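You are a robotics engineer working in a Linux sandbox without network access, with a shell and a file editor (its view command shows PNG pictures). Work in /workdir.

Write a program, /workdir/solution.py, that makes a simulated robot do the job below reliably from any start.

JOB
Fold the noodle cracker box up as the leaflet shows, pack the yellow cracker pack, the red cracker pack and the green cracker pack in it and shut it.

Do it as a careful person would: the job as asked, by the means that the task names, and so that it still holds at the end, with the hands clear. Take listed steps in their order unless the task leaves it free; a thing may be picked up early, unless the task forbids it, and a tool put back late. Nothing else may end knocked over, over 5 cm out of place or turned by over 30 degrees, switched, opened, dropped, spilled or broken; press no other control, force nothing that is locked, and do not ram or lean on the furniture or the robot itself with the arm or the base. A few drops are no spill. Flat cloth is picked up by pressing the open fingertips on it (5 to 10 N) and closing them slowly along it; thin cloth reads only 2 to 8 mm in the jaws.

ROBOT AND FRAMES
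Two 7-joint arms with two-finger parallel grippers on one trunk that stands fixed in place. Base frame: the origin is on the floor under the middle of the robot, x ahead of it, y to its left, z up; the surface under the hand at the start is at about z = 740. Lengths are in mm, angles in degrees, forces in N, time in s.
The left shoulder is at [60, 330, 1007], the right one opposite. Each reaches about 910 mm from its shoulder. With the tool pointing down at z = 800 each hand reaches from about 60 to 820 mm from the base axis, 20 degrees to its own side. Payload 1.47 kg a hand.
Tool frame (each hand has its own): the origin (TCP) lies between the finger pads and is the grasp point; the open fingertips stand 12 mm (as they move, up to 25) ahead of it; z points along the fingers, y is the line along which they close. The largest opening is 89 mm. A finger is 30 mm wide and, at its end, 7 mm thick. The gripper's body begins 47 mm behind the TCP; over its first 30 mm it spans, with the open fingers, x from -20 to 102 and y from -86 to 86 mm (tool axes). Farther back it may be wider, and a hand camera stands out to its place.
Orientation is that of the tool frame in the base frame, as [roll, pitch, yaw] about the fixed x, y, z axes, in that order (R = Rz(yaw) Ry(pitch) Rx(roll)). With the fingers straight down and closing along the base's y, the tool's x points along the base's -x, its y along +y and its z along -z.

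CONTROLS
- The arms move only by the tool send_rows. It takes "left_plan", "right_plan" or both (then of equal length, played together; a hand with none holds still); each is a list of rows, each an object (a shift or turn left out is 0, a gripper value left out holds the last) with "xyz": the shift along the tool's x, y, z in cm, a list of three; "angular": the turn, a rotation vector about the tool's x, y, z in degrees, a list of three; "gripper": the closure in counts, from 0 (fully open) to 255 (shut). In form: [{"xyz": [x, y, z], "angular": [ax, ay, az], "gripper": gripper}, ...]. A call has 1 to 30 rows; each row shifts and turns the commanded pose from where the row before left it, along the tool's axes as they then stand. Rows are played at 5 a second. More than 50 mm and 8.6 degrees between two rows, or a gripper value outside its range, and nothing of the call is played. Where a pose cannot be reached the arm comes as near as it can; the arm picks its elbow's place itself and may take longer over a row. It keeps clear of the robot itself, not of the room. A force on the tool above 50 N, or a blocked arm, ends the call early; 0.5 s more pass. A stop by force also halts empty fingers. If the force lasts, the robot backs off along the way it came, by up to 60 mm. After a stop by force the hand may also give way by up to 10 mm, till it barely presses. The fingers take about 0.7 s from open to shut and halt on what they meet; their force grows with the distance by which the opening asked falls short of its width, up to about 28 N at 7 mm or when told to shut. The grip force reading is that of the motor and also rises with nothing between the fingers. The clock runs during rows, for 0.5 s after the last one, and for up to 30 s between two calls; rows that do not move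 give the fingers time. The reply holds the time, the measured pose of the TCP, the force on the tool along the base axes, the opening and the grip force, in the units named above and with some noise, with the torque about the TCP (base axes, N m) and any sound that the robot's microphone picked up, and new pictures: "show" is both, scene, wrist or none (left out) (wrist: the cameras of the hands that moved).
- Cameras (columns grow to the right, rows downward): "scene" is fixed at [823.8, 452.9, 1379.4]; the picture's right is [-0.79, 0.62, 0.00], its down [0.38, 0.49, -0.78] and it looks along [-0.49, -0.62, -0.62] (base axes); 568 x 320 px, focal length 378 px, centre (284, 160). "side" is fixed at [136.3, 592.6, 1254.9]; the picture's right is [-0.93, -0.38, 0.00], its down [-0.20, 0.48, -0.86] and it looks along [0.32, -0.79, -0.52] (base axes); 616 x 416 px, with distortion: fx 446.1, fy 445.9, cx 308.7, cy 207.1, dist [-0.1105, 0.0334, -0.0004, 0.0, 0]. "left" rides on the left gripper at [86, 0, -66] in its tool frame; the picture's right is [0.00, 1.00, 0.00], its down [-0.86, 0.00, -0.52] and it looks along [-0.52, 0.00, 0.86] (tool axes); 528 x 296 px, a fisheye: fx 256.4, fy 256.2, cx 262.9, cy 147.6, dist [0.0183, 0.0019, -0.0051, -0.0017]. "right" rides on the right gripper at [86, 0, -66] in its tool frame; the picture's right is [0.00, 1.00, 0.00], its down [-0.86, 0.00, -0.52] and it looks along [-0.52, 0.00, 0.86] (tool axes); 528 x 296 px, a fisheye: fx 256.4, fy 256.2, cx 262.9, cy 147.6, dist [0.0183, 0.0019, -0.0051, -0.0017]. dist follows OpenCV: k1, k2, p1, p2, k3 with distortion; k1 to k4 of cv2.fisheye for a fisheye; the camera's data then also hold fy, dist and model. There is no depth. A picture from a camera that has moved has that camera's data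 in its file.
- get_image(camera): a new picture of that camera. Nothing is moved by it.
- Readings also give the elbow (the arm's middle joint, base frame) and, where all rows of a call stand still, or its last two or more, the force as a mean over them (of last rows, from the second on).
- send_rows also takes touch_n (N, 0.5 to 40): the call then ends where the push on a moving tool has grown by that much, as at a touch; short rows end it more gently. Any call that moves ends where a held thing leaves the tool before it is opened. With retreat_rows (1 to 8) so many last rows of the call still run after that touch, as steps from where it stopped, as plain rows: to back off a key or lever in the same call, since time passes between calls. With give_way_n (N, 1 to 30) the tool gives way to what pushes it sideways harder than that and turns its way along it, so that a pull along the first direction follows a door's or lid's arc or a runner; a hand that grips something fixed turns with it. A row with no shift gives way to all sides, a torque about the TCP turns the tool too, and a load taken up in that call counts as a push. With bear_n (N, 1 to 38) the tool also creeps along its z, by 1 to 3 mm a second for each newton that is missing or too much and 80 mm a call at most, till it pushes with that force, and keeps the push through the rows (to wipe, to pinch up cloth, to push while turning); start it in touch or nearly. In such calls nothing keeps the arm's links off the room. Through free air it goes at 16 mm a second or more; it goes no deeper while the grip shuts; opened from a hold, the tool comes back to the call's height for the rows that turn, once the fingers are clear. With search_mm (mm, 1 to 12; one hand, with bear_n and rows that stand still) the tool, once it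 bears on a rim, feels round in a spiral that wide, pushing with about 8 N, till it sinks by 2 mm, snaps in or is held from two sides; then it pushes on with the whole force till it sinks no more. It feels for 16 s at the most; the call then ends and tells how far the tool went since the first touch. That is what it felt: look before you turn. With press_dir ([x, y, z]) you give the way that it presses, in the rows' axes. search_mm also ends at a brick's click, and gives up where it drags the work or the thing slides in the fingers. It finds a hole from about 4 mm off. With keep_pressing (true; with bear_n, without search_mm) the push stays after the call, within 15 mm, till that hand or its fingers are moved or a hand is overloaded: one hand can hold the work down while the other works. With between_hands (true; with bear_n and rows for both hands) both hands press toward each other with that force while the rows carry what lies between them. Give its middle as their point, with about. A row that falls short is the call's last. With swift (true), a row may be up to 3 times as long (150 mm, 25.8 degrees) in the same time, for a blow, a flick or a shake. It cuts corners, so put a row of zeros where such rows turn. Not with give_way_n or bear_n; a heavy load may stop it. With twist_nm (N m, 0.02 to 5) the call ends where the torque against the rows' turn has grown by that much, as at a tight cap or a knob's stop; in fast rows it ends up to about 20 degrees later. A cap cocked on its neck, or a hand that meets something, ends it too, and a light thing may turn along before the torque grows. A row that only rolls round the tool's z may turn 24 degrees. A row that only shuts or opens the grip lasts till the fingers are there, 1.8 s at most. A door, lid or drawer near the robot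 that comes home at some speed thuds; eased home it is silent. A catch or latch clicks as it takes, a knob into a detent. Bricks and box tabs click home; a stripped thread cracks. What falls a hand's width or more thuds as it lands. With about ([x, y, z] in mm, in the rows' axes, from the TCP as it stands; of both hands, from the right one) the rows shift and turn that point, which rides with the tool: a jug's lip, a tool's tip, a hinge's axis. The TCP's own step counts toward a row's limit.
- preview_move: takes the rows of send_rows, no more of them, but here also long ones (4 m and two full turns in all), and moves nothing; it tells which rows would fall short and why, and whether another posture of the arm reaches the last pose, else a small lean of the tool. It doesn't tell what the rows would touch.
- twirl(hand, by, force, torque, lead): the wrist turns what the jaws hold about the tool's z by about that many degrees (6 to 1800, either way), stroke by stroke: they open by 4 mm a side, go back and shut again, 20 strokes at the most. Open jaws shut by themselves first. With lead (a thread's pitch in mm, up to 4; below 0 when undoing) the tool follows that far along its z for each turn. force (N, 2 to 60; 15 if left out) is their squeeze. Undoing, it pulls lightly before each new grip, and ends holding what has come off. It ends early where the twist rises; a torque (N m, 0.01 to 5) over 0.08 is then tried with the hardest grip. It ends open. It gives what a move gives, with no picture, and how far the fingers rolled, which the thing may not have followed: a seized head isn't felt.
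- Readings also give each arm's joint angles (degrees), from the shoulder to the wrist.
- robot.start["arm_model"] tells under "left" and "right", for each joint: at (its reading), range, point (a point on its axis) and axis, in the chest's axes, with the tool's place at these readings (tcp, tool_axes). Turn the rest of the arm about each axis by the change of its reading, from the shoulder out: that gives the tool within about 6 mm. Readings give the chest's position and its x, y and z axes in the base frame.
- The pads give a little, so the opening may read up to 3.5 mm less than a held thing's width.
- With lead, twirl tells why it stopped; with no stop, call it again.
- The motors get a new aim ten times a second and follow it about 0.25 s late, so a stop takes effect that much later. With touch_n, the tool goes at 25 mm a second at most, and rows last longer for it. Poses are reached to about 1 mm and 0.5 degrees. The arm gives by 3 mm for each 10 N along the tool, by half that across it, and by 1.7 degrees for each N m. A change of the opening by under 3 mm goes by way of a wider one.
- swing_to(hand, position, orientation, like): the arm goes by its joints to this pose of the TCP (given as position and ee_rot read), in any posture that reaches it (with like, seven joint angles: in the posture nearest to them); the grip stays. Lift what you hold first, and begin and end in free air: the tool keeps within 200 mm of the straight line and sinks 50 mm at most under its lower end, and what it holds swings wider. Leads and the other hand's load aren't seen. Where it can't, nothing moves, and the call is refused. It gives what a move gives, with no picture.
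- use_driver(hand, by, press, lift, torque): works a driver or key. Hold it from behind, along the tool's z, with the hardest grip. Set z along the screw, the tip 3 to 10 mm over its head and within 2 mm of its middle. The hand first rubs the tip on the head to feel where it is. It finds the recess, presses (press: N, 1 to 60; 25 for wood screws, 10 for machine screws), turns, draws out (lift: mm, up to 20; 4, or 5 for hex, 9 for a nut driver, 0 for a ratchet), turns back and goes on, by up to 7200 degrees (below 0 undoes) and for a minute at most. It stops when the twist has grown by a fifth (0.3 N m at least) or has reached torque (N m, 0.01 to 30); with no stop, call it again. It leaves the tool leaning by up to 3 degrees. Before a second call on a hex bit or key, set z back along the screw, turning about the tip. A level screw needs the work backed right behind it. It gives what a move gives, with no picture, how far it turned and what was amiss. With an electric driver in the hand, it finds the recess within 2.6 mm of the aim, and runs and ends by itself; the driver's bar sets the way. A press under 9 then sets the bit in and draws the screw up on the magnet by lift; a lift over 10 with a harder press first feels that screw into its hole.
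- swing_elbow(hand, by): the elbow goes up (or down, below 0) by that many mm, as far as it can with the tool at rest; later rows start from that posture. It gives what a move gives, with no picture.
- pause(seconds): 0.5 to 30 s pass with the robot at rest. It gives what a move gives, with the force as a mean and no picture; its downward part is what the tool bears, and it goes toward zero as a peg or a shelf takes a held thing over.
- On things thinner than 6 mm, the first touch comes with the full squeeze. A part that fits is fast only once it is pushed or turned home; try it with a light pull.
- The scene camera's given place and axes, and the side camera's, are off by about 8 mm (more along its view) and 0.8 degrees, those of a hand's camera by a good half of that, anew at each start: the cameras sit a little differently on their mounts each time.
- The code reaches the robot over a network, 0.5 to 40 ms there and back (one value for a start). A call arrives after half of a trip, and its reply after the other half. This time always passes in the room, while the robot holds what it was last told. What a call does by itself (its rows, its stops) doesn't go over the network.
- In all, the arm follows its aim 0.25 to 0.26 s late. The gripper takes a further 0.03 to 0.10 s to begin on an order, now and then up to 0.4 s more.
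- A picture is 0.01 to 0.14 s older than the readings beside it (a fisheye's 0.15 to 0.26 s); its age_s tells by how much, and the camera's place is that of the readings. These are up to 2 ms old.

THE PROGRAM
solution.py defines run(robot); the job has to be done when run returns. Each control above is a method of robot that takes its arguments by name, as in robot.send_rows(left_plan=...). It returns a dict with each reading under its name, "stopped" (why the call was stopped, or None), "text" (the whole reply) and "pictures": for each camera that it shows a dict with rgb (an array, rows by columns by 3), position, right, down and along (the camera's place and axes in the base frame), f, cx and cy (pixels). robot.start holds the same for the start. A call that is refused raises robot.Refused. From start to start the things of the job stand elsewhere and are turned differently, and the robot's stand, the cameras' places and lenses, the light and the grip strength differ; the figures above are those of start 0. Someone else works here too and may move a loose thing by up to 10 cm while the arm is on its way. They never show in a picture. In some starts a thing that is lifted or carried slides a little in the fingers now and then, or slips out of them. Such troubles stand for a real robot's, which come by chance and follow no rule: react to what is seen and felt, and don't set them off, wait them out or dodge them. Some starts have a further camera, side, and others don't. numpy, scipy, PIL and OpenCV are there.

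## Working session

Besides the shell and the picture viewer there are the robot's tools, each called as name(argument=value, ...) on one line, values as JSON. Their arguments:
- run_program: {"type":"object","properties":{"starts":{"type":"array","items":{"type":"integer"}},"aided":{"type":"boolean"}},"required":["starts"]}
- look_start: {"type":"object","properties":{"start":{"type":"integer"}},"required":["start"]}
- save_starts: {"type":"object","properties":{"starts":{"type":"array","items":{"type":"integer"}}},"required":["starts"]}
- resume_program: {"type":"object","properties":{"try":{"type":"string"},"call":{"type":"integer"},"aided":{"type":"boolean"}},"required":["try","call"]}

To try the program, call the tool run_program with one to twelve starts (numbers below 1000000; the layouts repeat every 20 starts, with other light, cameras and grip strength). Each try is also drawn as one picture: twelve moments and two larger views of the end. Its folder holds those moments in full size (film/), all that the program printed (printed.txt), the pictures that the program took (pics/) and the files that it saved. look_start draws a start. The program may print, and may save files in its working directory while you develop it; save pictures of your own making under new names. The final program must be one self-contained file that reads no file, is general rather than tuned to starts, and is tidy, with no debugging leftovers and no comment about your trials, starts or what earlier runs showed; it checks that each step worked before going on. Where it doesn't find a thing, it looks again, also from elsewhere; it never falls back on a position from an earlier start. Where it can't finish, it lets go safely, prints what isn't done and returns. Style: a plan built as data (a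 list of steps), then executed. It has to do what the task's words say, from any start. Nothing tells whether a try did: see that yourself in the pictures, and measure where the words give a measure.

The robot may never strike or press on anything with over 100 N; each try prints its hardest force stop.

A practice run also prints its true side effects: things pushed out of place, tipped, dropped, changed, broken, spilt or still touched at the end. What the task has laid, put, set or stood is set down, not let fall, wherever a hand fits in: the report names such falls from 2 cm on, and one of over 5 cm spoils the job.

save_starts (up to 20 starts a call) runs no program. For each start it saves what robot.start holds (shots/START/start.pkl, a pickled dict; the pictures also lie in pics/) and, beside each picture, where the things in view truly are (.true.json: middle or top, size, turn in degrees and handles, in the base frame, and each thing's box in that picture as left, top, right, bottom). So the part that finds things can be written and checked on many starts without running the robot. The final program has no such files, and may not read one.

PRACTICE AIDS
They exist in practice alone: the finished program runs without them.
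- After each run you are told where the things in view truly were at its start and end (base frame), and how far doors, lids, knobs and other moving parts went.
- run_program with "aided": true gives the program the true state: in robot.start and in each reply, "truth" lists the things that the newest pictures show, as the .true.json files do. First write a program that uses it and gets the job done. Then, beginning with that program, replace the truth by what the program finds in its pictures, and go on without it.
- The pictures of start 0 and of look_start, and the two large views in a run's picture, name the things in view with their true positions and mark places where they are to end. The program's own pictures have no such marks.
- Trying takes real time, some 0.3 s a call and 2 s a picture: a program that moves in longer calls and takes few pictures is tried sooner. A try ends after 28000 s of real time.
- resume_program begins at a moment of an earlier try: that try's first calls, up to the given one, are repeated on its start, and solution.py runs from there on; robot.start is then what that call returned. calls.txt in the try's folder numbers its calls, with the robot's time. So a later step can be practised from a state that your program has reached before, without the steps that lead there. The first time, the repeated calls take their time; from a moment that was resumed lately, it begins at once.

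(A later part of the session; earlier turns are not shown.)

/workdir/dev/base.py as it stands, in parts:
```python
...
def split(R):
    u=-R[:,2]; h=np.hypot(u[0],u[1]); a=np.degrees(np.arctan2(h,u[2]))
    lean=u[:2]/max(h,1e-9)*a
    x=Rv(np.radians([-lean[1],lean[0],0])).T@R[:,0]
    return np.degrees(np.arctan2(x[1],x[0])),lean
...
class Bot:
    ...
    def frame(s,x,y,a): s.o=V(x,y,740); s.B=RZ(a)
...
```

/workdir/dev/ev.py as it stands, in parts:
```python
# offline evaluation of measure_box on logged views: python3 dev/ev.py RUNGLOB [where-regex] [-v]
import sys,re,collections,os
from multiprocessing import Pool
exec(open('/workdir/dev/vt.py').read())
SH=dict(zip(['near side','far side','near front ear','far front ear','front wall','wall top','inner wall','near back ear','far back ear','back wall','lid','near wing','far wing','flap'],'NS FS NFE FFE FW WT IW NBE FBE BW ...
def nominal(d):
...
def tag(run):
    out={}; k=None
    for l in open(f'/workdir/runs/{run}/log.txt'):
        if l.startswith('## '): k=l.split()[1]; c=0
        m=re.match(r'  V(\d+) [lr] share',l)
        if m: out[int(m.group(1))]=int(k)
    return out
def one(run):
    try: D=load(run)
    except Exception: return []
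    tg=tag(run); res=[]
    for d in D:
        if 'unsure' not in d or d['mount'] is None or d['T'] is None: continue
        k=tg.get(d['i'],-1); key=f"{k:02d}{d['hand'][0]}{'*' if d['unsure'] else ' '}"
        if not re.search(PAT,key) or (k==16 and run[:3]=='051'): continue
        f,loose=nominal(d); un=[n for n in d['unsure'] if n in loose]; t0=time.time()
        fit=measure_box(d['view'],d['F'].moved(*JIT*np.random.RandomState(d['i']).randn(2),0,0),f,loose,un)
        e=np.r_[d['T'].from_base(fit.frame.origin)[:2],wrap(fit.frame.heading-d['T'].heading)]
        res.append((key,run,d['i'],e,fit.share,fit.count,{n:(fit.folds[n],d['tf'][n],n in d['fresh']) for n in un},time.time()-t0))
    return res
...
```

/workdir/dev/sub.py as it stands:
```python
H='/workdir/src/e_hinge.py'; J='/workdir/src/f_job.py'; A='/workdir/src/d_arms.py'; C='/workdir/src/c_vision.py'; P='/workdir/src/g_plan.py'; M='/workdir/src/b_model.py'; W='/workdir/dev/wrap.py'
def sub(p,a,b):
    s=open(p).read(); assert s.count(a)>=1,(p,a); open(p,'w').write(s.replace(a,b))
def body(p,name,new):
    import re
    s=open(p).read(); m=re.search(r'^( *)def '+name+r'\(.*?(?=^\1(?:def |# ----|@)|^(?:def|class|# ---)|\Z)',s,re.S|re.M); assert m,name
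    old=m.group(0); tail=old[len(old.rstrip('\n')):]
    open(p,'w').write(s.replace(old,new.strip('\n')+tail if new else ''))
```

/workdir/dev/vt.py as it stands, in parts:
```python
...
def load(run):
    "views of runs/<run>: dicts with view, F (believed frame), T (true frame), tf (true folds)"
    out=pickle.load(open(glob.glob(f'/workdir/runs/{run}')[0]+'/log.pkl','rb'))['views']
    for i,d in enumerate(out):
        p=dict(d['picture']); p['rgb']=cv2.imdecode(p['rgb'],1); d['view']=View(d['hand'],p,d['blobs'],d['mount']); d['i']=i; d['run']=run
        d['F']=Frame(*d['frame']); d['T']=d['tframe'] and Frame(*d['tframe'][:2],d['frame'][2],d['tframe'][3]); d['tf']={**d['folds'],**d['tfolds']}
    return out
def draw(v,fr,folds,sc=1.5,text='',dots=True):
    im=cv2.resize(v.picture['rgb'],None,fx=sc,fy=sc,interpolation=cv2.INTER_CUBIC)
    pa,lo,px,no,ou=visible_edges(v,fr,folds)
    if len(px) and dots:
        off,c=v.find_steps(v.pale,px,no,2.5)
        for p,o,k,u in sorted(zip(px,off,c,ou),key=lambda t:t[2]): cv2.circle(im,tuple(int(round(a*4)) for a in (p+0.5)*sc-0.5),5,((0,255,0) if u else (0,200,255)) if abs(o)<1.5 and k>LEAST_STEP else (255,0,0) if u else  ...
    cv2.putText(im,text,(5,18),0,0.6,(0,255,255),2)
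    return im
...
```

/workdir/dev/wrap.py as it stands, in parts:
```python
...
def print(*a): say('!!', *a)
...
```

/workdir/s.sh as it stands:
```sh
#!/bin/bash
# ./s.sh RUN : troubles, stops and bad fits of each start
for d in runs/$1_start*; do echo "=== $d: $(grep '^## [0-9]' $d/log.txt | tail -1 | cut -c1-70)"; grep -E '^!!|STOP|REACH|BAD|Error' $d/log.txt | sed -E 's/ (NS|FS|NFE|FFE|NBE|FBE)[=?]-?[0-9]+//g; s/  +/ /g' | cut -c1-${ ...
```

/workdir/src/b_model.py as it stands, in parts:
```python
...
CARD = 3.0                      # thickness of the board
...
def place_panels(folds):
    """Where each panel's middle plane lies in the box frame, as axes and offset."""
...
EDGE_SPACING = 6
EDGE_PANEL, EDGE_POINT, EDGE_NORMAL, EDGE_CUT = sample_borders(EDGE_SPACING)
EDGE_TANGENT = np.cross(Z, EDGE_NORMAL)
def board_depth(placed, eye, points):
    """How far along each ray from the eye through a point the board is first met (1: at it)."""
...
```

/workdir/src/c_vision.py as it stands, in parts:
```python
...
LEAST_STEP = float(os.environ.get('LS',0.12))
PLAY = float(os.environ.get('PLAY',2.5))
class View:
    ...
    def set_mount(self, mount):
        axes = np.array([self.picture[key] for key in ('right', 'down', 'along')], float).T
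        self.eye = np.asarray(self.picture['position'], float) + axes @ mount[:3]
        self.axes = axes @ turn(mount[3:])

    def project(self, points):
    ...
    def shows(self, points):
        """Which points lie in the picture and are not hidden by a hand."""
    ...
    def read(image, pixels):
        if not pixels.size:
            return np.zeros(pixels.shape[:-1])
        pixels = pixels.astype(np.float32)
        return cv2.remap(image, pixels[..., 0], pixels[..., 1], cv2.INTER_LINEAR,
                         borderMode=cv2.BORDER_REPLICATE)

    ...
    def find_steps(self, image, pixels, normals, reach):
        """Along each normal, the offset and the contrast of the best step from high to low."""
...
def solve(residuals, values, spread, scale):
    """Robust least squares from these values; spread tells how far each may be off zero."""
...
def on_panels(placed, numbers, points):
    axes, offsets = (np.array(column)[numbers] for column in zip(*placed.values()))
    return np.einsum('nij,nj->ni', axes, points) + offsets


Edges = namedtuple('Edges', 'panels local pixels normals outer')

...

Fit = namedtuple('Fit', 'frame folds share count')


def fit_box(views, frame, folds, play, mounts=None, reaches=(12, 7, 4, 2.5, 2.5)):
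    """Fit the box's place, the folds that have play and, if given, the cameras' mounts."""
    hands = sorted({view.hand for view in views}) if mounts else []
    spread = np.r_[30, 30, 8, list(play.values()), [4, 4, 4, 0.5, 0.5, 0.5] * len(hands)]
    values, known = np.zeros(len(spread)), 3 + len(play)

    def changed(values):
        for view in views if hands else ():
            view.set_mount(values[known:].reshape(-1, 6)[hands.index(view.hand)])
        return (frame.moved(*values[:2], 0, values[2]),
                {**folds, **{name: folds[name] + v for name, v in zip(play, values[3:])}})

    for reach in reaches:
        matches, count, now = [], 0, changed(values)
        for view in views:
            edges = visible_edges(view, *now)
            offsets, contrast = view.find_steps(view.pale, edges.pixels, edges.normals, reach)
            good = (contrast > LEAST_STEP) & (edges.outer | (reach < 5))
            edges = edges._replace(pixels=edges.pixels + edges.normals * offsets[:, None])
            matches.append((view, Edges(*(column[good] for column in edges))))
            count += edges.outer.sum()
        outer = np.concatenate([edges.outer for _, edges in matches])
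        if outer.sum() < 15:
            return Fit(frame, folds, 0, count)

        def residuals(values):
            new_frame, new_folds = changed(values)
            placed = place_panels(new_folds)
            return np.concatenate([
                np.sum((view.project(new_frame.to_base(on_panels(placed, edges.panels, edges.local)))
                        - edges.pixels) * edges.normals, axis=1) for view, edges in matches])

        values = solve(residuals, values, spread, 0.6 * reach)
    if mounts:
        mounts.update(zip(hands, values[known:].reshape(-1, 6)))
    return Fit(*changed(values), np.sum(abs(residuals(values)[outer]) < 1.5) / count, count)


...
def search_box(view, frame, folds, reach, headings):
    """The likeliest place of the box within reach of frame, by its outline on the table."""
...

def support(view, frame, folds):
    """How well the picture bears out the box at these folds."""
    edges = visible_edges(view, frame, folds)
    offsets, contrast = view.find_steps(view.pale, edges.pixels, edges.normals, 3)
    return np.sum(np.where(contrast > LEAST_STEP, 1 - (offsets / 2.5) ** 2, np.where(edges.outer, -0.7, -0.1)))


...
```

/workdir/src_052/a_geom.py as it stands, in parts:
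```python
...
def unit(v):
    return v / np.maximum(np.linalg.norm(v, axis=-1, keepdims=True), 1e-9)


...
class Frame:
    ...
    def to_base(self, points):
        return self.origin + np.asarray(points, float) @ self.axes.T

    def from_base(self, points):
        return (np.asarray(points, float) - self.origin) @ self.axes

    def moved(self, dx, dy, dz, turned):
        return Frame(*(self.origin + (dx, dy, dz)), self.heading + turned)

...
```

View /workdir/pics/v.png

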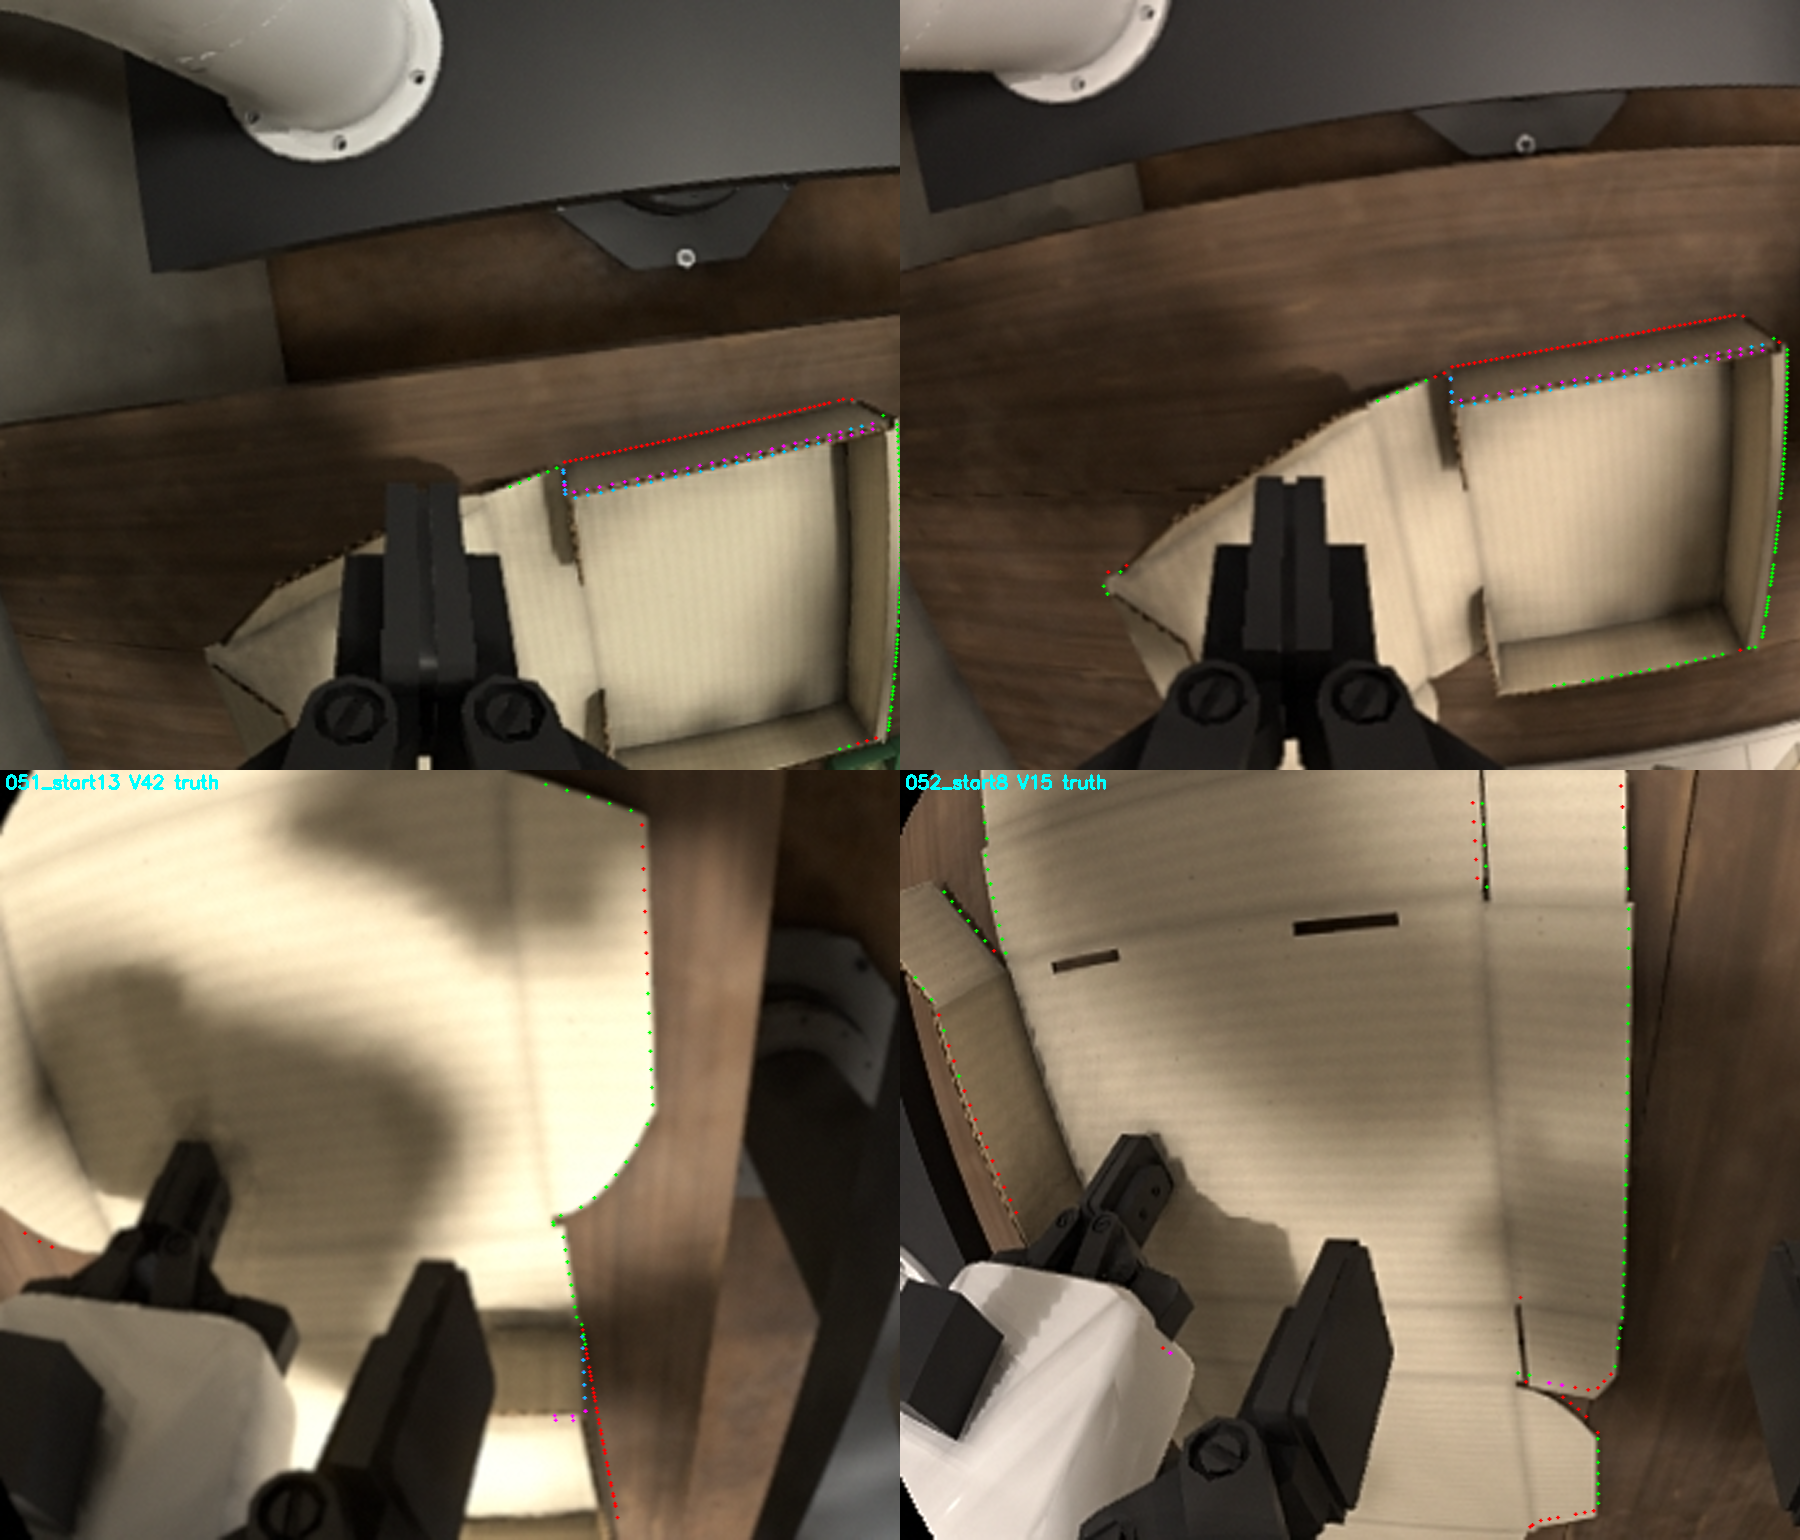

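```bash
cd /workdir && python3 - <<'E'
exec(open('/workdir/dev/sub.py').read())
s=open(C).read()
a=s.index('Edges = namedtuple'); b=s.index('Fit = namedtuple')
s=s[:a]+'''Edges = namedtuple('Edges', 'panels local pixels normals offsets found outer')


def match_edges(view, frame, folds, reach):
    """Look for the box's borders in the picture, within reach pixels of where they should be.

    Gives each one's panel, its place on that panel, its pixel and the normal there, how far along
    that normal a step lies, whether one was found, and whether it is part of the box's outline.
    A face in the light is paler than the table; one in the shade or before board may be darker.
    """
    placed, eye = place_panels(folds), frame.from_base(view.eye)
    axes = np.array([a for a, _ in placed.values()])[EDGE_PANEL]
    middle = on_panels(placed, EDGE_PANEL, EDGE_POINT)
    distance = np.linalg.norm(eye - middle, axis=1)
    to_eye = np.einsum('nji,nj->ni', axes, unit(eye - middle))
    across = unit(np.cross(EDGE_TANGENT, to_eye))
    slant = np.sum(across * EDGE_NORMAL, axis=1)
    across *= np.sign(slant)[:, None]
    face = EDGE_POINT + np.where(EDGE_CUT[:, None], Z * np.sign(to_eye[:, 2:]), across) * CARD / 2
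    rim = EDGE_POINT + np.where(EDGE_CUT[:, None], Z * np.sign(across[:, 2:]), across) * CARD / 2

    def depth_beside(local, pixels):
        beside = local + across * distance[:, None] * pixels / view.picture['f']
        return (board_depth(placed, eye, on_panels(placed, EDGE_PANEL, beside)) - 1) * distance

    def pixels_of(local):
        return view.project(frame.to_base(on_panels(placed, EDGE_PANEL, local)))

    behind = np.minimum(depth_beside(rim, 0.5), depth_beside(rim, 2.5))
    inside = depth_beside(face, -2.5)
    usable = (behind > 6) & (inside < 12) & ~(EDGE_CUT & ((inside < -12) | (abs(slant) < 0.15)))
    usable &= view.shows(frame.to_base(middle))
    pixels = pixels_of(EDGE_POINT)
    along = pixels_of(EDGE_POINT + EDGE_TANGENT) - pixels
    normals = unit(along)[:, ::-1] * (1, -1)
    normals *= np.sign(np.sum(normals * (pixels_of(EDGE_POINT + across) - pixels), axis=1))[:, None]
    covered = np.cumsum(np.linalg.norm(along, axis=1) * EDGE_SPACING * usable)
    usable &= np.diff(covered // 4, prepend=-1) > 0

    outer, normals = np.isinf(behind[usable]), normals[usable]
    lit = outer & (axes[:, 2, 2] * np.sign(to_eye[:, 2]) > 0.5)[usable]
    falls = view.find_steps(view.pale, pixels_of(face)[usable], normals, reach)
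    rises = view.find_steps(view.pale, pixels_of(rim)[usable], -normals, reach)
    strength = [contrast * np.exp(-0.5 * (offsets / (reach + 1)) ** 2) for offsets, contrast in (falls, rises)]
    rising = np.where(lit, 0, strength[1]) > strength[0]
    local = np.where(rising[:, None], rim[usable], face[usable])
    pixels = view.project(frame.to_base(on_panels(placed, EDGE_PANEL[usable], local)))
    return Edges(EDGE_PANEL[usable], local, pixels, normals, np.where(rising, -rises[0], falls[0]),
                 np.where(rising, rises[1], falls[1]) > LEAST_STEP, outer)


'''+s[b:]
open(C,'w').write(s)
body(C,'fit_box','''
def fit_box(views, frame, folds, play, mounts=None, reaches=(12, 7, 4, 2.5, 2.5)):
    """Fit the box's place, the folds that have play and, if given, the cameras' mounts."""
    hands = sorted({view.hand for view in views}) if mounts else []
    spread = np.r_[30, 30, 8, list(play.values()), [4, 4, 4, 0.5, 0.5, 0.5] * len(hands)]
    values, known = np.zeros(len(spread)), 3 + len(play)

    def changed(values):
        for view in views if hands else ():
            view.set_mount(values[known:].reshape(-1, 6)[hands.index(view.hand)])
        return (frame.moved(*values[:2], 0, values[2]),
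                {**folds, **{name: folds[name] + v for name, v in zip(play, values[3:])}})

    def residuals(values):
        new_frame, new_folds = changed(values)
        placed, errors = place_panels(new_folds), []
        for view, edges in zip(views, matches):
            pixels = view.project(new_frame.to_base(on_panels(placed, edges.panels, edges.local)))
            errors.append(np.sum((pixels - edges.pixels) * edges.normals, axis=1) - edges.offsets)
        return np.concatenate(errors)[found]

    for reach in reaches:
        now = changed(values)
        matches = [match_edges(view, *now, reach) for view in views]
        found = np.concatenate([edges.found for edges in matches])
        outer = np.concatenate([edges.outer for edges in matches])
        if found.sum() < 20:
            return Fit(frame, folds, 0, 0)
        values = solve(residuals, values, spread, 0.6 * reach)
    if mounts:
        mounts.update(zip(hands, values[known:].reshape(-1, 6)))
    count = np.sum(abs(residuals(values)) < 1.5)
    return Fit(*changed(values), count / np.sum(outer | found), count)
''')
body(C,'support','''
def support(view, frame, folds):
    """How well the picture bears out the box at these folds."""
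    edges = match_edges(view, frame, folds, 3)
    return np.sum(np.where(edges.found, 1 - (edges.offsets / 2.2) ** 2, np.where(edges.outer, -0.7, -0.2)))
''')
s=open('dev/vt.py').read()
a=s.index('    pa,lo,px,no,ou=visible_edges'); b=s.index('    cv2.putText')
s=s[:a]+'''    e=match_edges(v,fr,folds,2.5)
    for p,o,k,u in zip(e.pixels,e.offsets,e.found,e.outer) if dots else (): cv2.circle(im,tuple(int(round(a*4)) for a in (p+0.5)*sc-0.5),5,((0,255,0) if u else (0,200,255)) if abs(o)<1.5 and k else (255,0,0) if u else (255,0,255),-1,cv2.LINE_AA,2)
'''+s[b:]
open('dev/vt.py','w').write(s)
E
export OMP_NUM_THREADS=1 OPENBLAS_NUM_THREADS=1; time python3 dev/ev.py 050,051,052 '' -v | cut -c1-110 | grep -vE '^(05|06|1[0789]|2[01])l'
```

```text
03r  n 32 mean [ 0.  -0.3 -0.2] max [1.9 2.3 0.8] share 0.93/0.96 cnt70 0.1s 
03r* n 16 mean [ 0.3 -0.5  0. ] max [1.9 5.1 0.7] share 0.65/0.78 cnt66 0.4s fold -3..-0
04l  n 38 mean [ 0.1  0.2 -0. ] max [2.  8.7 0.7] share 0.83/0.93 cnt86 0.1s 
04l* n 11 mean [-0.1 -0.2  0.1] max [1.3 3.9 0.6] share 0.92/0.95 cnt120 0.5s fold -2..-1
07l  n 22 mean [-0.2 -0.   0.1] max [3.4 1.7 0.7] share 0.76/0.85 cnt74 0.1s 
07l* n 11 mean [-0.5 -0.2  0.2] max [2.6 1.1 0.9] share 0.87/0.96 cnt55 0.6s fold 0..10
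08l  n 11 mean [ 0.1 -0.3  0.1] max [1.6 1.2 0.8] share 0.78/0.87 cnt64 0.1s 
08l* n 11 mean [ 0.7 -0.4  0.1] max [1.9 1.6 0.5] share 0.77/0.85 cnt111 0.4s fold -1..1
09l  n  3 mean [ 0.3 -0.8  0.1] max [1.2 1.5 0.7] share 0.93/0.94 cnt260 0.2s 
09l* n 23 mean [ 0.4 -0.6  0. ] max [2.3 1.7 0.7] share 0.82/0.93 cnt103 0.4s fold -3..1
11l  n  9 mean [-0.   0.2  0.1] max [1.5 1.  0.5] share 0.80/0.89 cnt157 0.1s 
11r  n  9 mean [0.1 0.5 0.1] max [0.7 2.4 0.8] share 0.88/0.92 cnt106 0.1s 
11r* n  9 mean [-0.3  0.1  0.2] max [1.2 2.5 0.8] share 0.80/0.86 cnt100 0.5s fold -1..-0
12r  n  9 mean [-0.2  0.3  0. ] max [1.6 1.4 0.7] share 0.87/0.94 cnt194 0.1s 
12r* n  9 mean [-0.2 -0.  -0.1] max [2.5 1.3 0.8] share 0.85/0.93 cnt199 0.6s fold -1..1
13r  n 18 mean [ 0.2  0.9 -0.1] max [1.3 2.1 0.8] share 0.82/0.93 cnt93 0.1s 
13r* n  9 mean [ 0.4  0.5 -0. ] max [1.1 1.  0.6] share 0.90/0.94 cnt108 0.4s fold -1..1
14r  n 19 mean [ 1.2  0.3 -0.2] max [6.9 3.  2.2] share 0.53/0.94 cnt46 0.3s 
14r* n  9 mean [ 1.3  0.2 -0.5] max [4.2 2.7 2. ] share 0.69/0.93 cnt61 0.5s fold -1..3
15r  n 18 mean [ 1.1  0.9 -0.4] max [2.3 2.1 0.8] share 0.86/0.95 cnt60 0.1s 
15r* n  9 mean [ 1.2  0.3 -0.4] max [2.  1.2 0.9] share 0.92/0.96 cnt112 0.4s fold -3..-2
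16l  n  7 mean [0.3 0.5 0.1] max [0.8 1.3 0.5] share 0.89/0.91 cnt177 0.1s 
16r  n  5 mean [ 1.5  0.3 -0.2] max [2.1 1.  0.6] share 0.91/0.99 cnt100 0.1s 
16r* n  4 mean [ 2.1 -0.2 -0.4] max [4.7 0.9 0.7] share 0.70/0.79 cnt121 0.9s fold -4..40
22r* n  2 mean [ 2.4  0.1 -0. ] max [2.8 0.6 0.6] share 0.75/0.80 cnt141 0.7s fold -1..0
ALL 399 rms [1.05 1.24 0.4 ] >2.5: 24 >4: 7 share<.6: 1 mean share 0.904 fold>7: 4
07l* 051_start13 24 [-1.3  0.3  0.4] 0.87 n110 IW84(77)
14r  051_start13 41 [ 3.9 -1.5 -0.4] 0.70 n61 
14r  051_start13 42 [ 6.9 -3.  -2.2] 0.53 n46 
14r* 051_start13 43 [ 4.2 -2.5 -2. ] 0.69 n61 NW53(50)
04l  051_start16 18 [ 0.6  3.3 -0. ] 0.89 n86 
04l* 051_start16 19 [ 0.5 -3.9  0.3] 0.95 n121 FS90(91)
07l  051_start16 25 [-3.4 -0.6 -0.3] 0.84 n79 
14r* 051_start16 43 [ 3.2 -1.2 -0.1] 0.94 n89 NW51(51)
04l  051_start18 16 [ 0.4  8.7 -0.4] 0.92 n87 
07l* 051_start18 24 [-0.5  0.   0.2] 0.94 n115 IW88(78)
04l  051_start8 16 [ 0.1 -6.7  0.3] 0.86 n100 
03r* 052_start13 15 [-0.6  5.1 -0.7] 0.65 n75 NS91(92)
04l  052_start18 15 [-0.7  3.2 -0.2] 0.89 n91 
07l* 052_start18 23 [-0.4 -0.2 -0.1] 0.98 n120 IW84(76)
16r* 052_start18 46 [ 4.7  0.1 -0.7] 0.84 n136 BW33(33?) LID60(20)
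04l  052_start8 15 [ 0.6 -6.9 -0.4] 0.86 n101 
real	0m57.443s
user	1m36.311s
sys	0m0.711s
```

```bash
cd /workdir && python3 - <<'E'
exec(open('/workdir/dev/sub.py').read())
body(C,'measure_box','''
def other_folds(name):
    """The angles that a fold may have; the lid takes the back wall and the wings along."""
    if name != 'lid':
        return [{name: angle} for angle in range(-40 if name.endswith(' ear') else 0,
                                                 93 if name == 'front wall' else 110, 4)]
    guesses = []
    for slope in range(0, 181, 2):
        back_wall = np.interp(slope, (0, 53, 84, 108, 146), (0, 33, 45, 57, 90))
        wing = 52 if slope < 146 else 89
        guesses.append({'back wall': back_wall, 'lid': slope - back_wall, 'near wing': wing, 'far wing': wing})
    return guesses


def measure_box(view, frame, folds, loose, unsure):
    """Fit the box near frame, or wherever it has gone, with its loose folds.

    The folds named in unsure get another angle if the picture clearly speaks for it.
    """
    play, mounts = dict.fromkeys(loose, PLAY), None if view.calibrated else {view.hand: None}

    def merit(fit):
        return support(view, fit.frame, fit.folds)

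    def fit_from(start):
        fit = fit_box([view], start, folds, play, mounts)
        if view.calibrated:
            fit = max(fit, fit_box([view], start, folds, play, reaches=(4, 2.5, 2.5)), key=merit)
        for name in unsure if fit.share else ():
            guess = max(other_folds(name), key=lambda guess: support(view, fit.frame, {**fit.folds, **guess}))
            if max(abs(angle - folds[fold]) for fold, angle in guess.items()) > 3:
                other = fit_box([view], fit.frame, {**folds, **guess}, play, reaches=(6, 4, 2.5))
                fit = other if merit(other) > merit(fit) + 8 else fit
        return fit

    fit = fit_from(frame)
    if fit.share < 0.7:
        fit = max(fit, fit_from(search_box(view, frame, folds, 140, range(-42, 43, 6))), key=merit)
    return fit
''')
sub('dev/ev.py',"un=[n for n in d['unsure'] if n in loose]","un=[n for n in d['unsure'] if n in loose and n!='back wall']")
E
export OMP_NUM_THREADS=1 OPENBLAS_NUM_THREADS=1; time python3 dev/ev.py 050,051,052 '' -v -q | cut -c1-110;  JIT=45 python3 dev/ev.py 051,052 '' -v -q | cut -c1-110 | awk 'NR==1 || /[0-9][0-9]\.[0-9 ]* .*\]/' | head -70
```

```text
ALL 399 rms [1.03 1.23 0.39] >2.5: 25 >4: 7 share<.6: 0 mean share 0.905 fold>7: 6
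09l* 050_start2 29 [ 1.1 -3.4  0.8] 0.92 n166 FW46(52)
07l* 051_start13 24 [-1.3  0.2  0.3] 0.87 n109 IW84(77)
14r  051_start13 41 [ 3.9 -1.5 -0.4] 0.70 n61 
14r* 051_start13 43 [ 4.2 -2.5 -2. ] 0.69 n61 NW53(50)
04l  051_start16 18 [ 0.7  3.6 -0.1] 0.91 n89 
04l* 051_start16 19 [ 0.5 -3.8  0.3] 0.95 n122 FS90(91)
07l  051_start16 25 [-3.4 -0.6 -0.3] 0.84 n79 
14r* 051_start16 43 [ 3.2 -1.2 -0.1] 0.94 n89 NW51(51)
04l  051_start18 16 [ 0.4  8.7 -0.4] 0.92 n87 
07l* 051_start18 24 [-0.3  0.   0.3] 0.94 n115 IW88(78)
04l  051_start8 16 [ 0.1 -6.7  0.3] 0.86 n100 
03r* 052_start13 15 [-0.6  4.4 -0.6] 0.65 n75 NS91(92)
07l* 052_start13 25 [0.  1.2 0.1] 0.90 n112 IW84(77)
04l  052_start18 15 [-0.7  3.2 -0.2] 0.89 n91 
07l* 052_start18 23 [-0.4 -0.2 -0.1] 0.98 n120 IW84(76)
16r* 052_start18 46 [ 4.8  0.4 -0.8] 0.92 n185 LID82(20)
04l  052_start8 15 [ 0.6 -6.9 -0.4] 0.86 n101 
16r* 052_start8 50 [ 5.6 -0.2 -0.5] 0.74 n191 LID82(24)
ALL 351 rms [16.53 22.76  2.12] >2.5: 87 >4: 75 share<.6: 51 mean share 0.817 fold>7: 21
03r* 051_start1 12 [10.1 33.3  0.5] 0.60 n64 NS90(92)
11r  051_start1 30 [-17.4   6.3   5.4] 0.37 n51 
11r* 051_start1 31 [-15.9  -0.3  -2.9] 0.48 n64 NBE-5(88)
14r  051_start1 38 [ 34.1 -16.5   0.3] 0.00 n0 
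11r  051_start13 34 [-22.1   3.9   5.5] 0.29 n38 
14r* 051_start13 43 [  2.7 -52.   -2.3] 0.56 n56 NW54(50)
15r* 051_start13 46 [-59.5  17.8  -1. ] 0.47 n64 FL84(101)
03r  051_start16 15 [ 11.8 137.6  -7.8] 0.26 n30 
03r* 051_start16 16 [ -0.3 -63.4  -0.2] 0.56 n58 NS92(93)
06l  051_start16 22 [-25.9  -3.2  -9.3] 0.27 n28 
06l* 051_start16 23 [18.1 -5.5 -5.3] 0.31 n19 NFE24(87)
07l  051_start16 24 [ 41.1 -66.2  -0.4] 0.21 n18 
08l  051_start16 27 [ 45.  -16.6  -1.1] 0.46 n21 
08l* 051_start16 28 [ -1.9 -17.8  -0.4] 0.61 n38 FW-1(25)
11r  051_start16 34 [-23.4   3.9   5.8] 0.35 n48 
15r* 051_start16 46 [-54.3  16.5  -1. ] 0.46 n62 FL84(99)
03r* 051_start18 14 [67.  -1.8 -0.6] 0.00 n0 NS90(91)
08l  051_start18 25 [ -0.9 -10.9  -1. ] 0.67 n72 
08l* 051_start18 26 [ 1.  11.5 -0.5] 0.67 n124 FW46(23)
09l* 051_start18 27 [ 44.7 -27.8  -2.5] 0.45 n22 FW8(23)
09l* 051_start18 29 [ 0.1 24.3 -0.5] 0.89 n155 FW79(52)
11r  051_start18 34 [-16.5   4.2   4.7] 0.35 n48 
13r  051_start18 39 [-11.1   1.7   1.9] 0.54 n62 
15r* 051_start18 46 [-77.2   6.3  13.9] 0.34 n26 FL72(100)
03r* 051_start2 14 [11.2  3.1  4.3] 0.36 n37 NS89(92)
11r  051_start2 32 [-20.1   3.6   5.7] 0.35 n49 
11r* 051_start2 33 [-32.7  80.3  -4.9] 0.41 n41 NBE-4(88)
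14r  051_start2 40 [-90.6 -30.4   2.7] 0.26 n21 
15r* 051_start2 45 [ 0.4 15.8 -0.2] 0.84 n73 FL100(99)
03r* 051_start8 14 [  4.5 130.3  -2. ] 0.44 n61 NS92(92)
11r* 051_start8 33 [-46.7  48.8  -7.2] 0.41 n43 NBE4(87)
14r  051_start8 40 [-82.   59.4  -0.9] 0.09 n10 
06l* 052_start13 22 [  4.1  76.4 -16.7] 0.19 n21 NFE87(88)
07l  052_start13 24 [41.  38.5 -0.8] 0.23 n23 
08l* 052_start13 27 [-10.9 -54.4  -7. ] 0.57 n68 FW24(24)
09l* 052_start13 28 [ -6.  -11.6  -0.3] 0.77 n129 FW24(24)
03r* 052_start18 13 [-68.3 186.   -1.3] 0.21 n23 NS90(92)
06l* 052_start18 20 [39.6  3.2  0.1] 0.00 n0 NFE88(87)
08l  052_start18 24 [ 45.7 -57.5  -1.6] 0.37 n35 
08l* 052_start18 25 [ 1.3 48.6  0.1] 0.82 n149 FW87(23)
11r  052_start18 31 [-16.4   4.1   4.7] 0.43 n58 
11r* 052_start18 32 [-22.1  88.   -5.9] 0.43 n45 NBE88(88)
14r  052_start18 38 [-75.8 -53.5  13.2] 0.33 n28 
14r  052_start18 39 [-84.2 -55.6  12.1] 0.29 n23 
15r* 052_start18 43 [  2.6 -44.1  -4.2] 0.46 n40 FL96(100)
16r* 052_start18 46 [-49.3   1.8  -1.6] 0.62 n168 LID82(20)
17l  052_start18 47 [ -0.7 -17.2  -0.7] 0.62 n111 
18l  052_start18 53 [ -0.7 -10.9  -0.6] 0.50 n95 
22r* 052_start18 72 [  5.5 -41.9   2. ] 0.46 n76 LID46(20)
03r  052_start2 12 [  0.9 -13.9   0.1] 0.74 n69 
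11r  052_start2 32 [-7.9 27.7 -4.2] 0.32 n38 
11r* 052_start2 33 [-25.8   7.5   6.8] 0.31 n43 NBE90(89)
15r* 052_start2 44 [-53.8  16.9  -0.3] 0.47 n67 FL100(101)
03r* 052_start8 13 [  6.2 132.1  -2.6] 0.42 n56 NS97(92)
06l* 052_start8 20 [-65.3 160.9  -1.8] 0.31 n41 NFE89(86)
09l* 052_start8 26 [-1.9 15.9 -1. ] 0.58 n102 FW58(23)
11r* 052_start8 32 [-46.4  51.2  -6.2] 0.42 n45 NBE0(88)
14r  052_start8 38 [ 44.3 -16.6  -0.6] 0.00 n0 
16r* 052_start8 46 [-99.1   4.6  -5.3] 0.40 n132 LID82(22)
16r  052_start8 49 [25.2  4.5 -0.5] 0.68 n121 
16r* 052_start8 50 [24.6 -0.4 -0.5] 0.66 n169 LID82(24)
real	1m17.023s
user	2m6.602s
sys	0m0.567s
```

```bash
cd /workdir && python3 - <<'E'
exec(open('/workdir/dev/sub.py').read())
body(C,'support','''
def support(view, frame, folds):
    """How well the picture bears out the box at these folds; no step in it counts twice."""
    edges = match_edges(view, frame, folds, 3)
    steps = (edges.pixels + edges.normals * edges.offsets[:, None])[edges.found]
    crowd = np.sum(np.linalg.norm(steps[:, None] - steps, axis=-1) < 3.5, axis=1)
    gain = (1 - (edges.offsets[edges.found] / 2.2) ** 2) / crowd
    return gain.sum() - np.where(edges.outer, 0.7, 0.2)[~edges.found].sum()
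''')
sub(C,'''    fit = fit_from(frame)
    if fit.share < 0.7:''','''    fit = fit_from(frame)
    if fit.share < 0.8 or any(abs(fit.folds[name] - folds[name]) > 8 for name in unsure):''')
E
export OMP_NUM_THREADS=1 OPENBLAS_NUM_THREADS=1; time python3 dev/ev.py 050,051,052 '\*' -v -q | cut -c1-110;  JIT=45 python3 dev/ev.py 051,052 '' -v -q | cut -c1-110 | awk 'NR==1 || (/[0-9][0-9]\.[0-9 ]* .*\]/ && /\] 0\.[6-9]/)' | head -70
```

```text
ALL 145 rms [1.09 1.1  0.44] >2.5: 11 >4: 2 share<.6: 0 mean share 0.892 fold>7: 6
09l* 050_start2 29 [ 1.1 -3.4  0.8] 0.92 n166 FW46(52)
07l* 051_start1 22 [-1.7  0.4  0.6] 0.94 n115 IW84(77)
07l* 051_start13 24 [-1.3  0.2  0.3] 0.87 n109 IW84(77)
14r* 051_start13 43 [ 4.2 -2.5 -2. ] 0.69 n61 NW53(50)
04l* 051_start16 19 [ 0.5 -3.8  0.3] 0.95 n122 FS90(91)
14r* 051_start16 43 [ 3.2 -1.2 -0.1] 0.94 n89 NW51(51)
07l* 051_start18 24 [-0.5  0.   0.2] 0.94 n115 IW88(78)
07l* 051_start8 24 [0.8 1.  0. ] 0.96 n122 IW84(77)
03r* 052_start13 15 [-0.6  4.4 -0.6] 0.65 n75 NS91(92)
07l* 052_start13 25 [0.  1.2 0.1] 0.90 n112 IW84(77)
07l* 052_start18 23 [-0.4 -0.2 -0.1] 0.98 n120 IW84(76)
ALL 351 rms [16.34 22.62  2.13] >2.5: 84 >4: 71 share<.6: 52 mean share 0.819 fold>7: 19
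08l* 051_start16 28 [ -1.9 -17.8  -0.4] 0.61 n38 FW-1(25)
08l  051_start18 25 [ -0.9 -10.9  -1. ] 0.67 n72 
08l* 051_start18 26 [ 1.  11.5 -0.5] 0.67 n124 FW46(23)
09l* 051_start18 29 [ 0.1 24.3 -0.5] 0.89 n155 FW79(52)
15r* 051_start2 45 [ 0.4 15.8 -0.2] 0.84 n73 FL100(99)
09l* 052_start13 28 [ -6.  -11.6  -0.3] 0.77 n129 FW24(24)
17l  052_start18 47 [ -0.7 -17.2  -0.7] 0.62 n111 
16r  052_start8 49 [25.2  4.5 -0.5] 0.68 n121 
16r* 052_start8 50 [24.5 -0.6 -0.3] 0.76 n112 LID53(24)
real	0m57.439s
user	1m37.472s
sys	0m0.579s
```

```bash
cd /workdir && export OMP_NUM_THREADS=1 OPENBLAS_NUM_THREADS=1; cat > dev/ev2.py <<'E'
exec(open('/workdir/dev/ev.py').read().split("if __name__")[0])
def two(run):
    D=load(run); tg=tag(run); out=[]
    for a,d in zip(D,D[1:]):
        if not d.get('unsure') or 'unsure' not in a or a['hand']!=d['hand'] or tg.get(a['i'])!=tg.get(d['i']) or tg[d['i']]>15: continue
        n=d['unsure'][0]; f,loose=nominal(d)
        if abs(a['tf'][n]-f[n])<15: continue
        fit=measure_box(a['view'],a['T'],f,loose,[n]); out.append((tg[d['i']],f"{fit.folds[n]:.0f}/{a['tf'][n]:.0f}({fit.share:.1f})"))
    return out
R=sum(Pool(2).map(two,[os.path.basename(r) for r in sorted(glob.glob('/workdir/runs/05[12]_start*'))]),[])
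for k in sorted({r[0] for r in R}): print(k,*[r[1] for r in R if r[0]==k])
E
python3 dev/ev2.py; ./s.sh 051 130 | grep -E '===|^!! Could' | grep -v 'back wall' ; ./s.sh 052 130 | grep -E '===|^!! Could' | head -20; grep -c square_side runs/05[12]*/log.txt
```

```text
3 4/14(0.8) 20/13(0.7) 21/14(0.8) 12/15(0.8) 17/15(0.8) 0/13(0.9) 24/15(0.8) 8/9(0.8) 4/15(0.9) 0/13(0.9)
4 -1/15(0.9) -1/14(0.9) -0/13(0.9) 20/12(0.8) 4/14(0.8) 4/14(0.8) -0/14(0.9) 16/14(0.8) 0/15(0.8) 4/14(0.8)
5 -36/-32(0.9) 88/-32(0.9) 88/-31(0.9) 88/-33(0.9) 88/-37(0.9) 88/-35(0.9) 88/-37(0.9) -1/-31(0.9) 88/-36(0.9) 88/-36(0.9)
6 -37/-37(0.8) -34/-34(0.9) -39/-38(0.8) -33/-33(0.9) -39/-38(0.9) -36/-36(0.9) -36/-36(0.9) -37/-37(0.9) -33/-34(0.9) -37/-38(0.9)
7 0/6(0.9) 0/7(0.8) 0/4(0.9) 0/6(0.8) -0/5(0.9) 0/6(0.9) 0/7(0.9) 0/5(0.9) 0/5(0.9) -0/4(0.9)
8 24/1(0.7) 7/1(0.8) 7/1(0.9) 8/1(0.7) 6/1(0.9) 7/1(0.7) 7/1(0.9) 8/1(0.7) 6/1(0.9) 6/1(0.7)
9 19/24(0.6) 39/52(0.7) 6/25(0.8) 40/52(0.8) 6/24(0.8) 6/24(0.8) 1/23(0.7) 4/24(0.8) 1/23(0.8)
11 -37/-37(0.9) -35/-34(0.9) -39/-38(0.9) -33/-33(0.9) -39/-38(0.9) -37/-36(0.9) -38/-37(0.9) -33/-34(0.9) -39/-38(0.9)
12 88/-32(0.9) 88/-32(1.0) 88/-31(1.0) 88/-33(0.9) -40/-37(0.9) 88/-35(0.9) 88/-31(0.9) 88/-36(1.0) 88/-36(0.9)
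13 15/14(0.9) 12/16(1.0) 16/15(0.9) 16/16(1.0) 16/14(1.0) 15/14(0.9) 16/16(1.0) 15/13(1.0) 16/15(0.9)
14 19/14(0.9) 40/11(0.7) 22/12(0.9) 23/12(0.9) 19/14(1.0) 15/13(0.9) 15/11(0.9) 15/13(0.9) 12/12(0.9)
15 12/16(1.0) 15/16(1.0) 15/16(0.9) 15/17(1.0) 12/16(1.0) 15/16(1.0) 15/17(1.0) 13/17(0.9) 13/17(1.0)
!! Could not fold the inner wall over the ears and lock its tabs: the inner wall does not close on the ears.
!! Could not fold the inner wall over the ears and lock its tabs: the inner wall does not close on the ears.
=== runs/052_start13: ## 9 fold the inner wall over the ears and lock its tabs call 243 t 32
!! Could not fold the inner wall over the ears and lock its tabs: a pose is out of reach.
!! Could not fold the inner wall over the ears and lock its tabs: a pose is out of reach.
!! Could not raise the hands: a pose is out of reach.
=== runs/052_start18: ## 22 shut the lid with its wings and flap inside call 592 t 834 frame
!! Could not make room between them: the fingers do not fit between the packs.
!! Could not shut the lid with its wings and flap inside: a pose is out of reach.
!! Could not shut the lid with its wings and flap inside: a pose is out of reach.
!! Could not raise the hands: a pose is out of reach.
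=== runs/052_start2: ## 22 shut the lid with its wings and flap inside call 591 t 802 frame
!! Could not raise the back wall and the lid: stopped in row 7 (right hand): the arm was blocked (forearm on something outside); t
!! Could not shut the lid with its wings and flap inside: a pose is out of reach.
!! Could not shut the lid with its wings and flap inside: a pose is out of reach.
!! Could not raise the hands: a pose is out of reach.
=== runs/052_start8: ## 16 raise the back wall and the lid call 435 t 601 frame [398. -63. 
!! Could not raise the back wall and the lid: the back wall stands at 16 degrees only.
!! Could not raise the back wall and the lid: the back wall stands at 16 degrees only.
runs/051_start1/log.txt:3
runs/051_start13/log.txt:3
runs/051_start16/log.txt:0
runs/051_start18/log.txt:3
runs/051_start2/log.txt:3
runs/051_start8/log.txt:3
runs/052_start13/log.txt:4
runs/052_start18/log.txt:4
runs/052_start2/log.txt:0
runs/052_start8/log.txt:4
```

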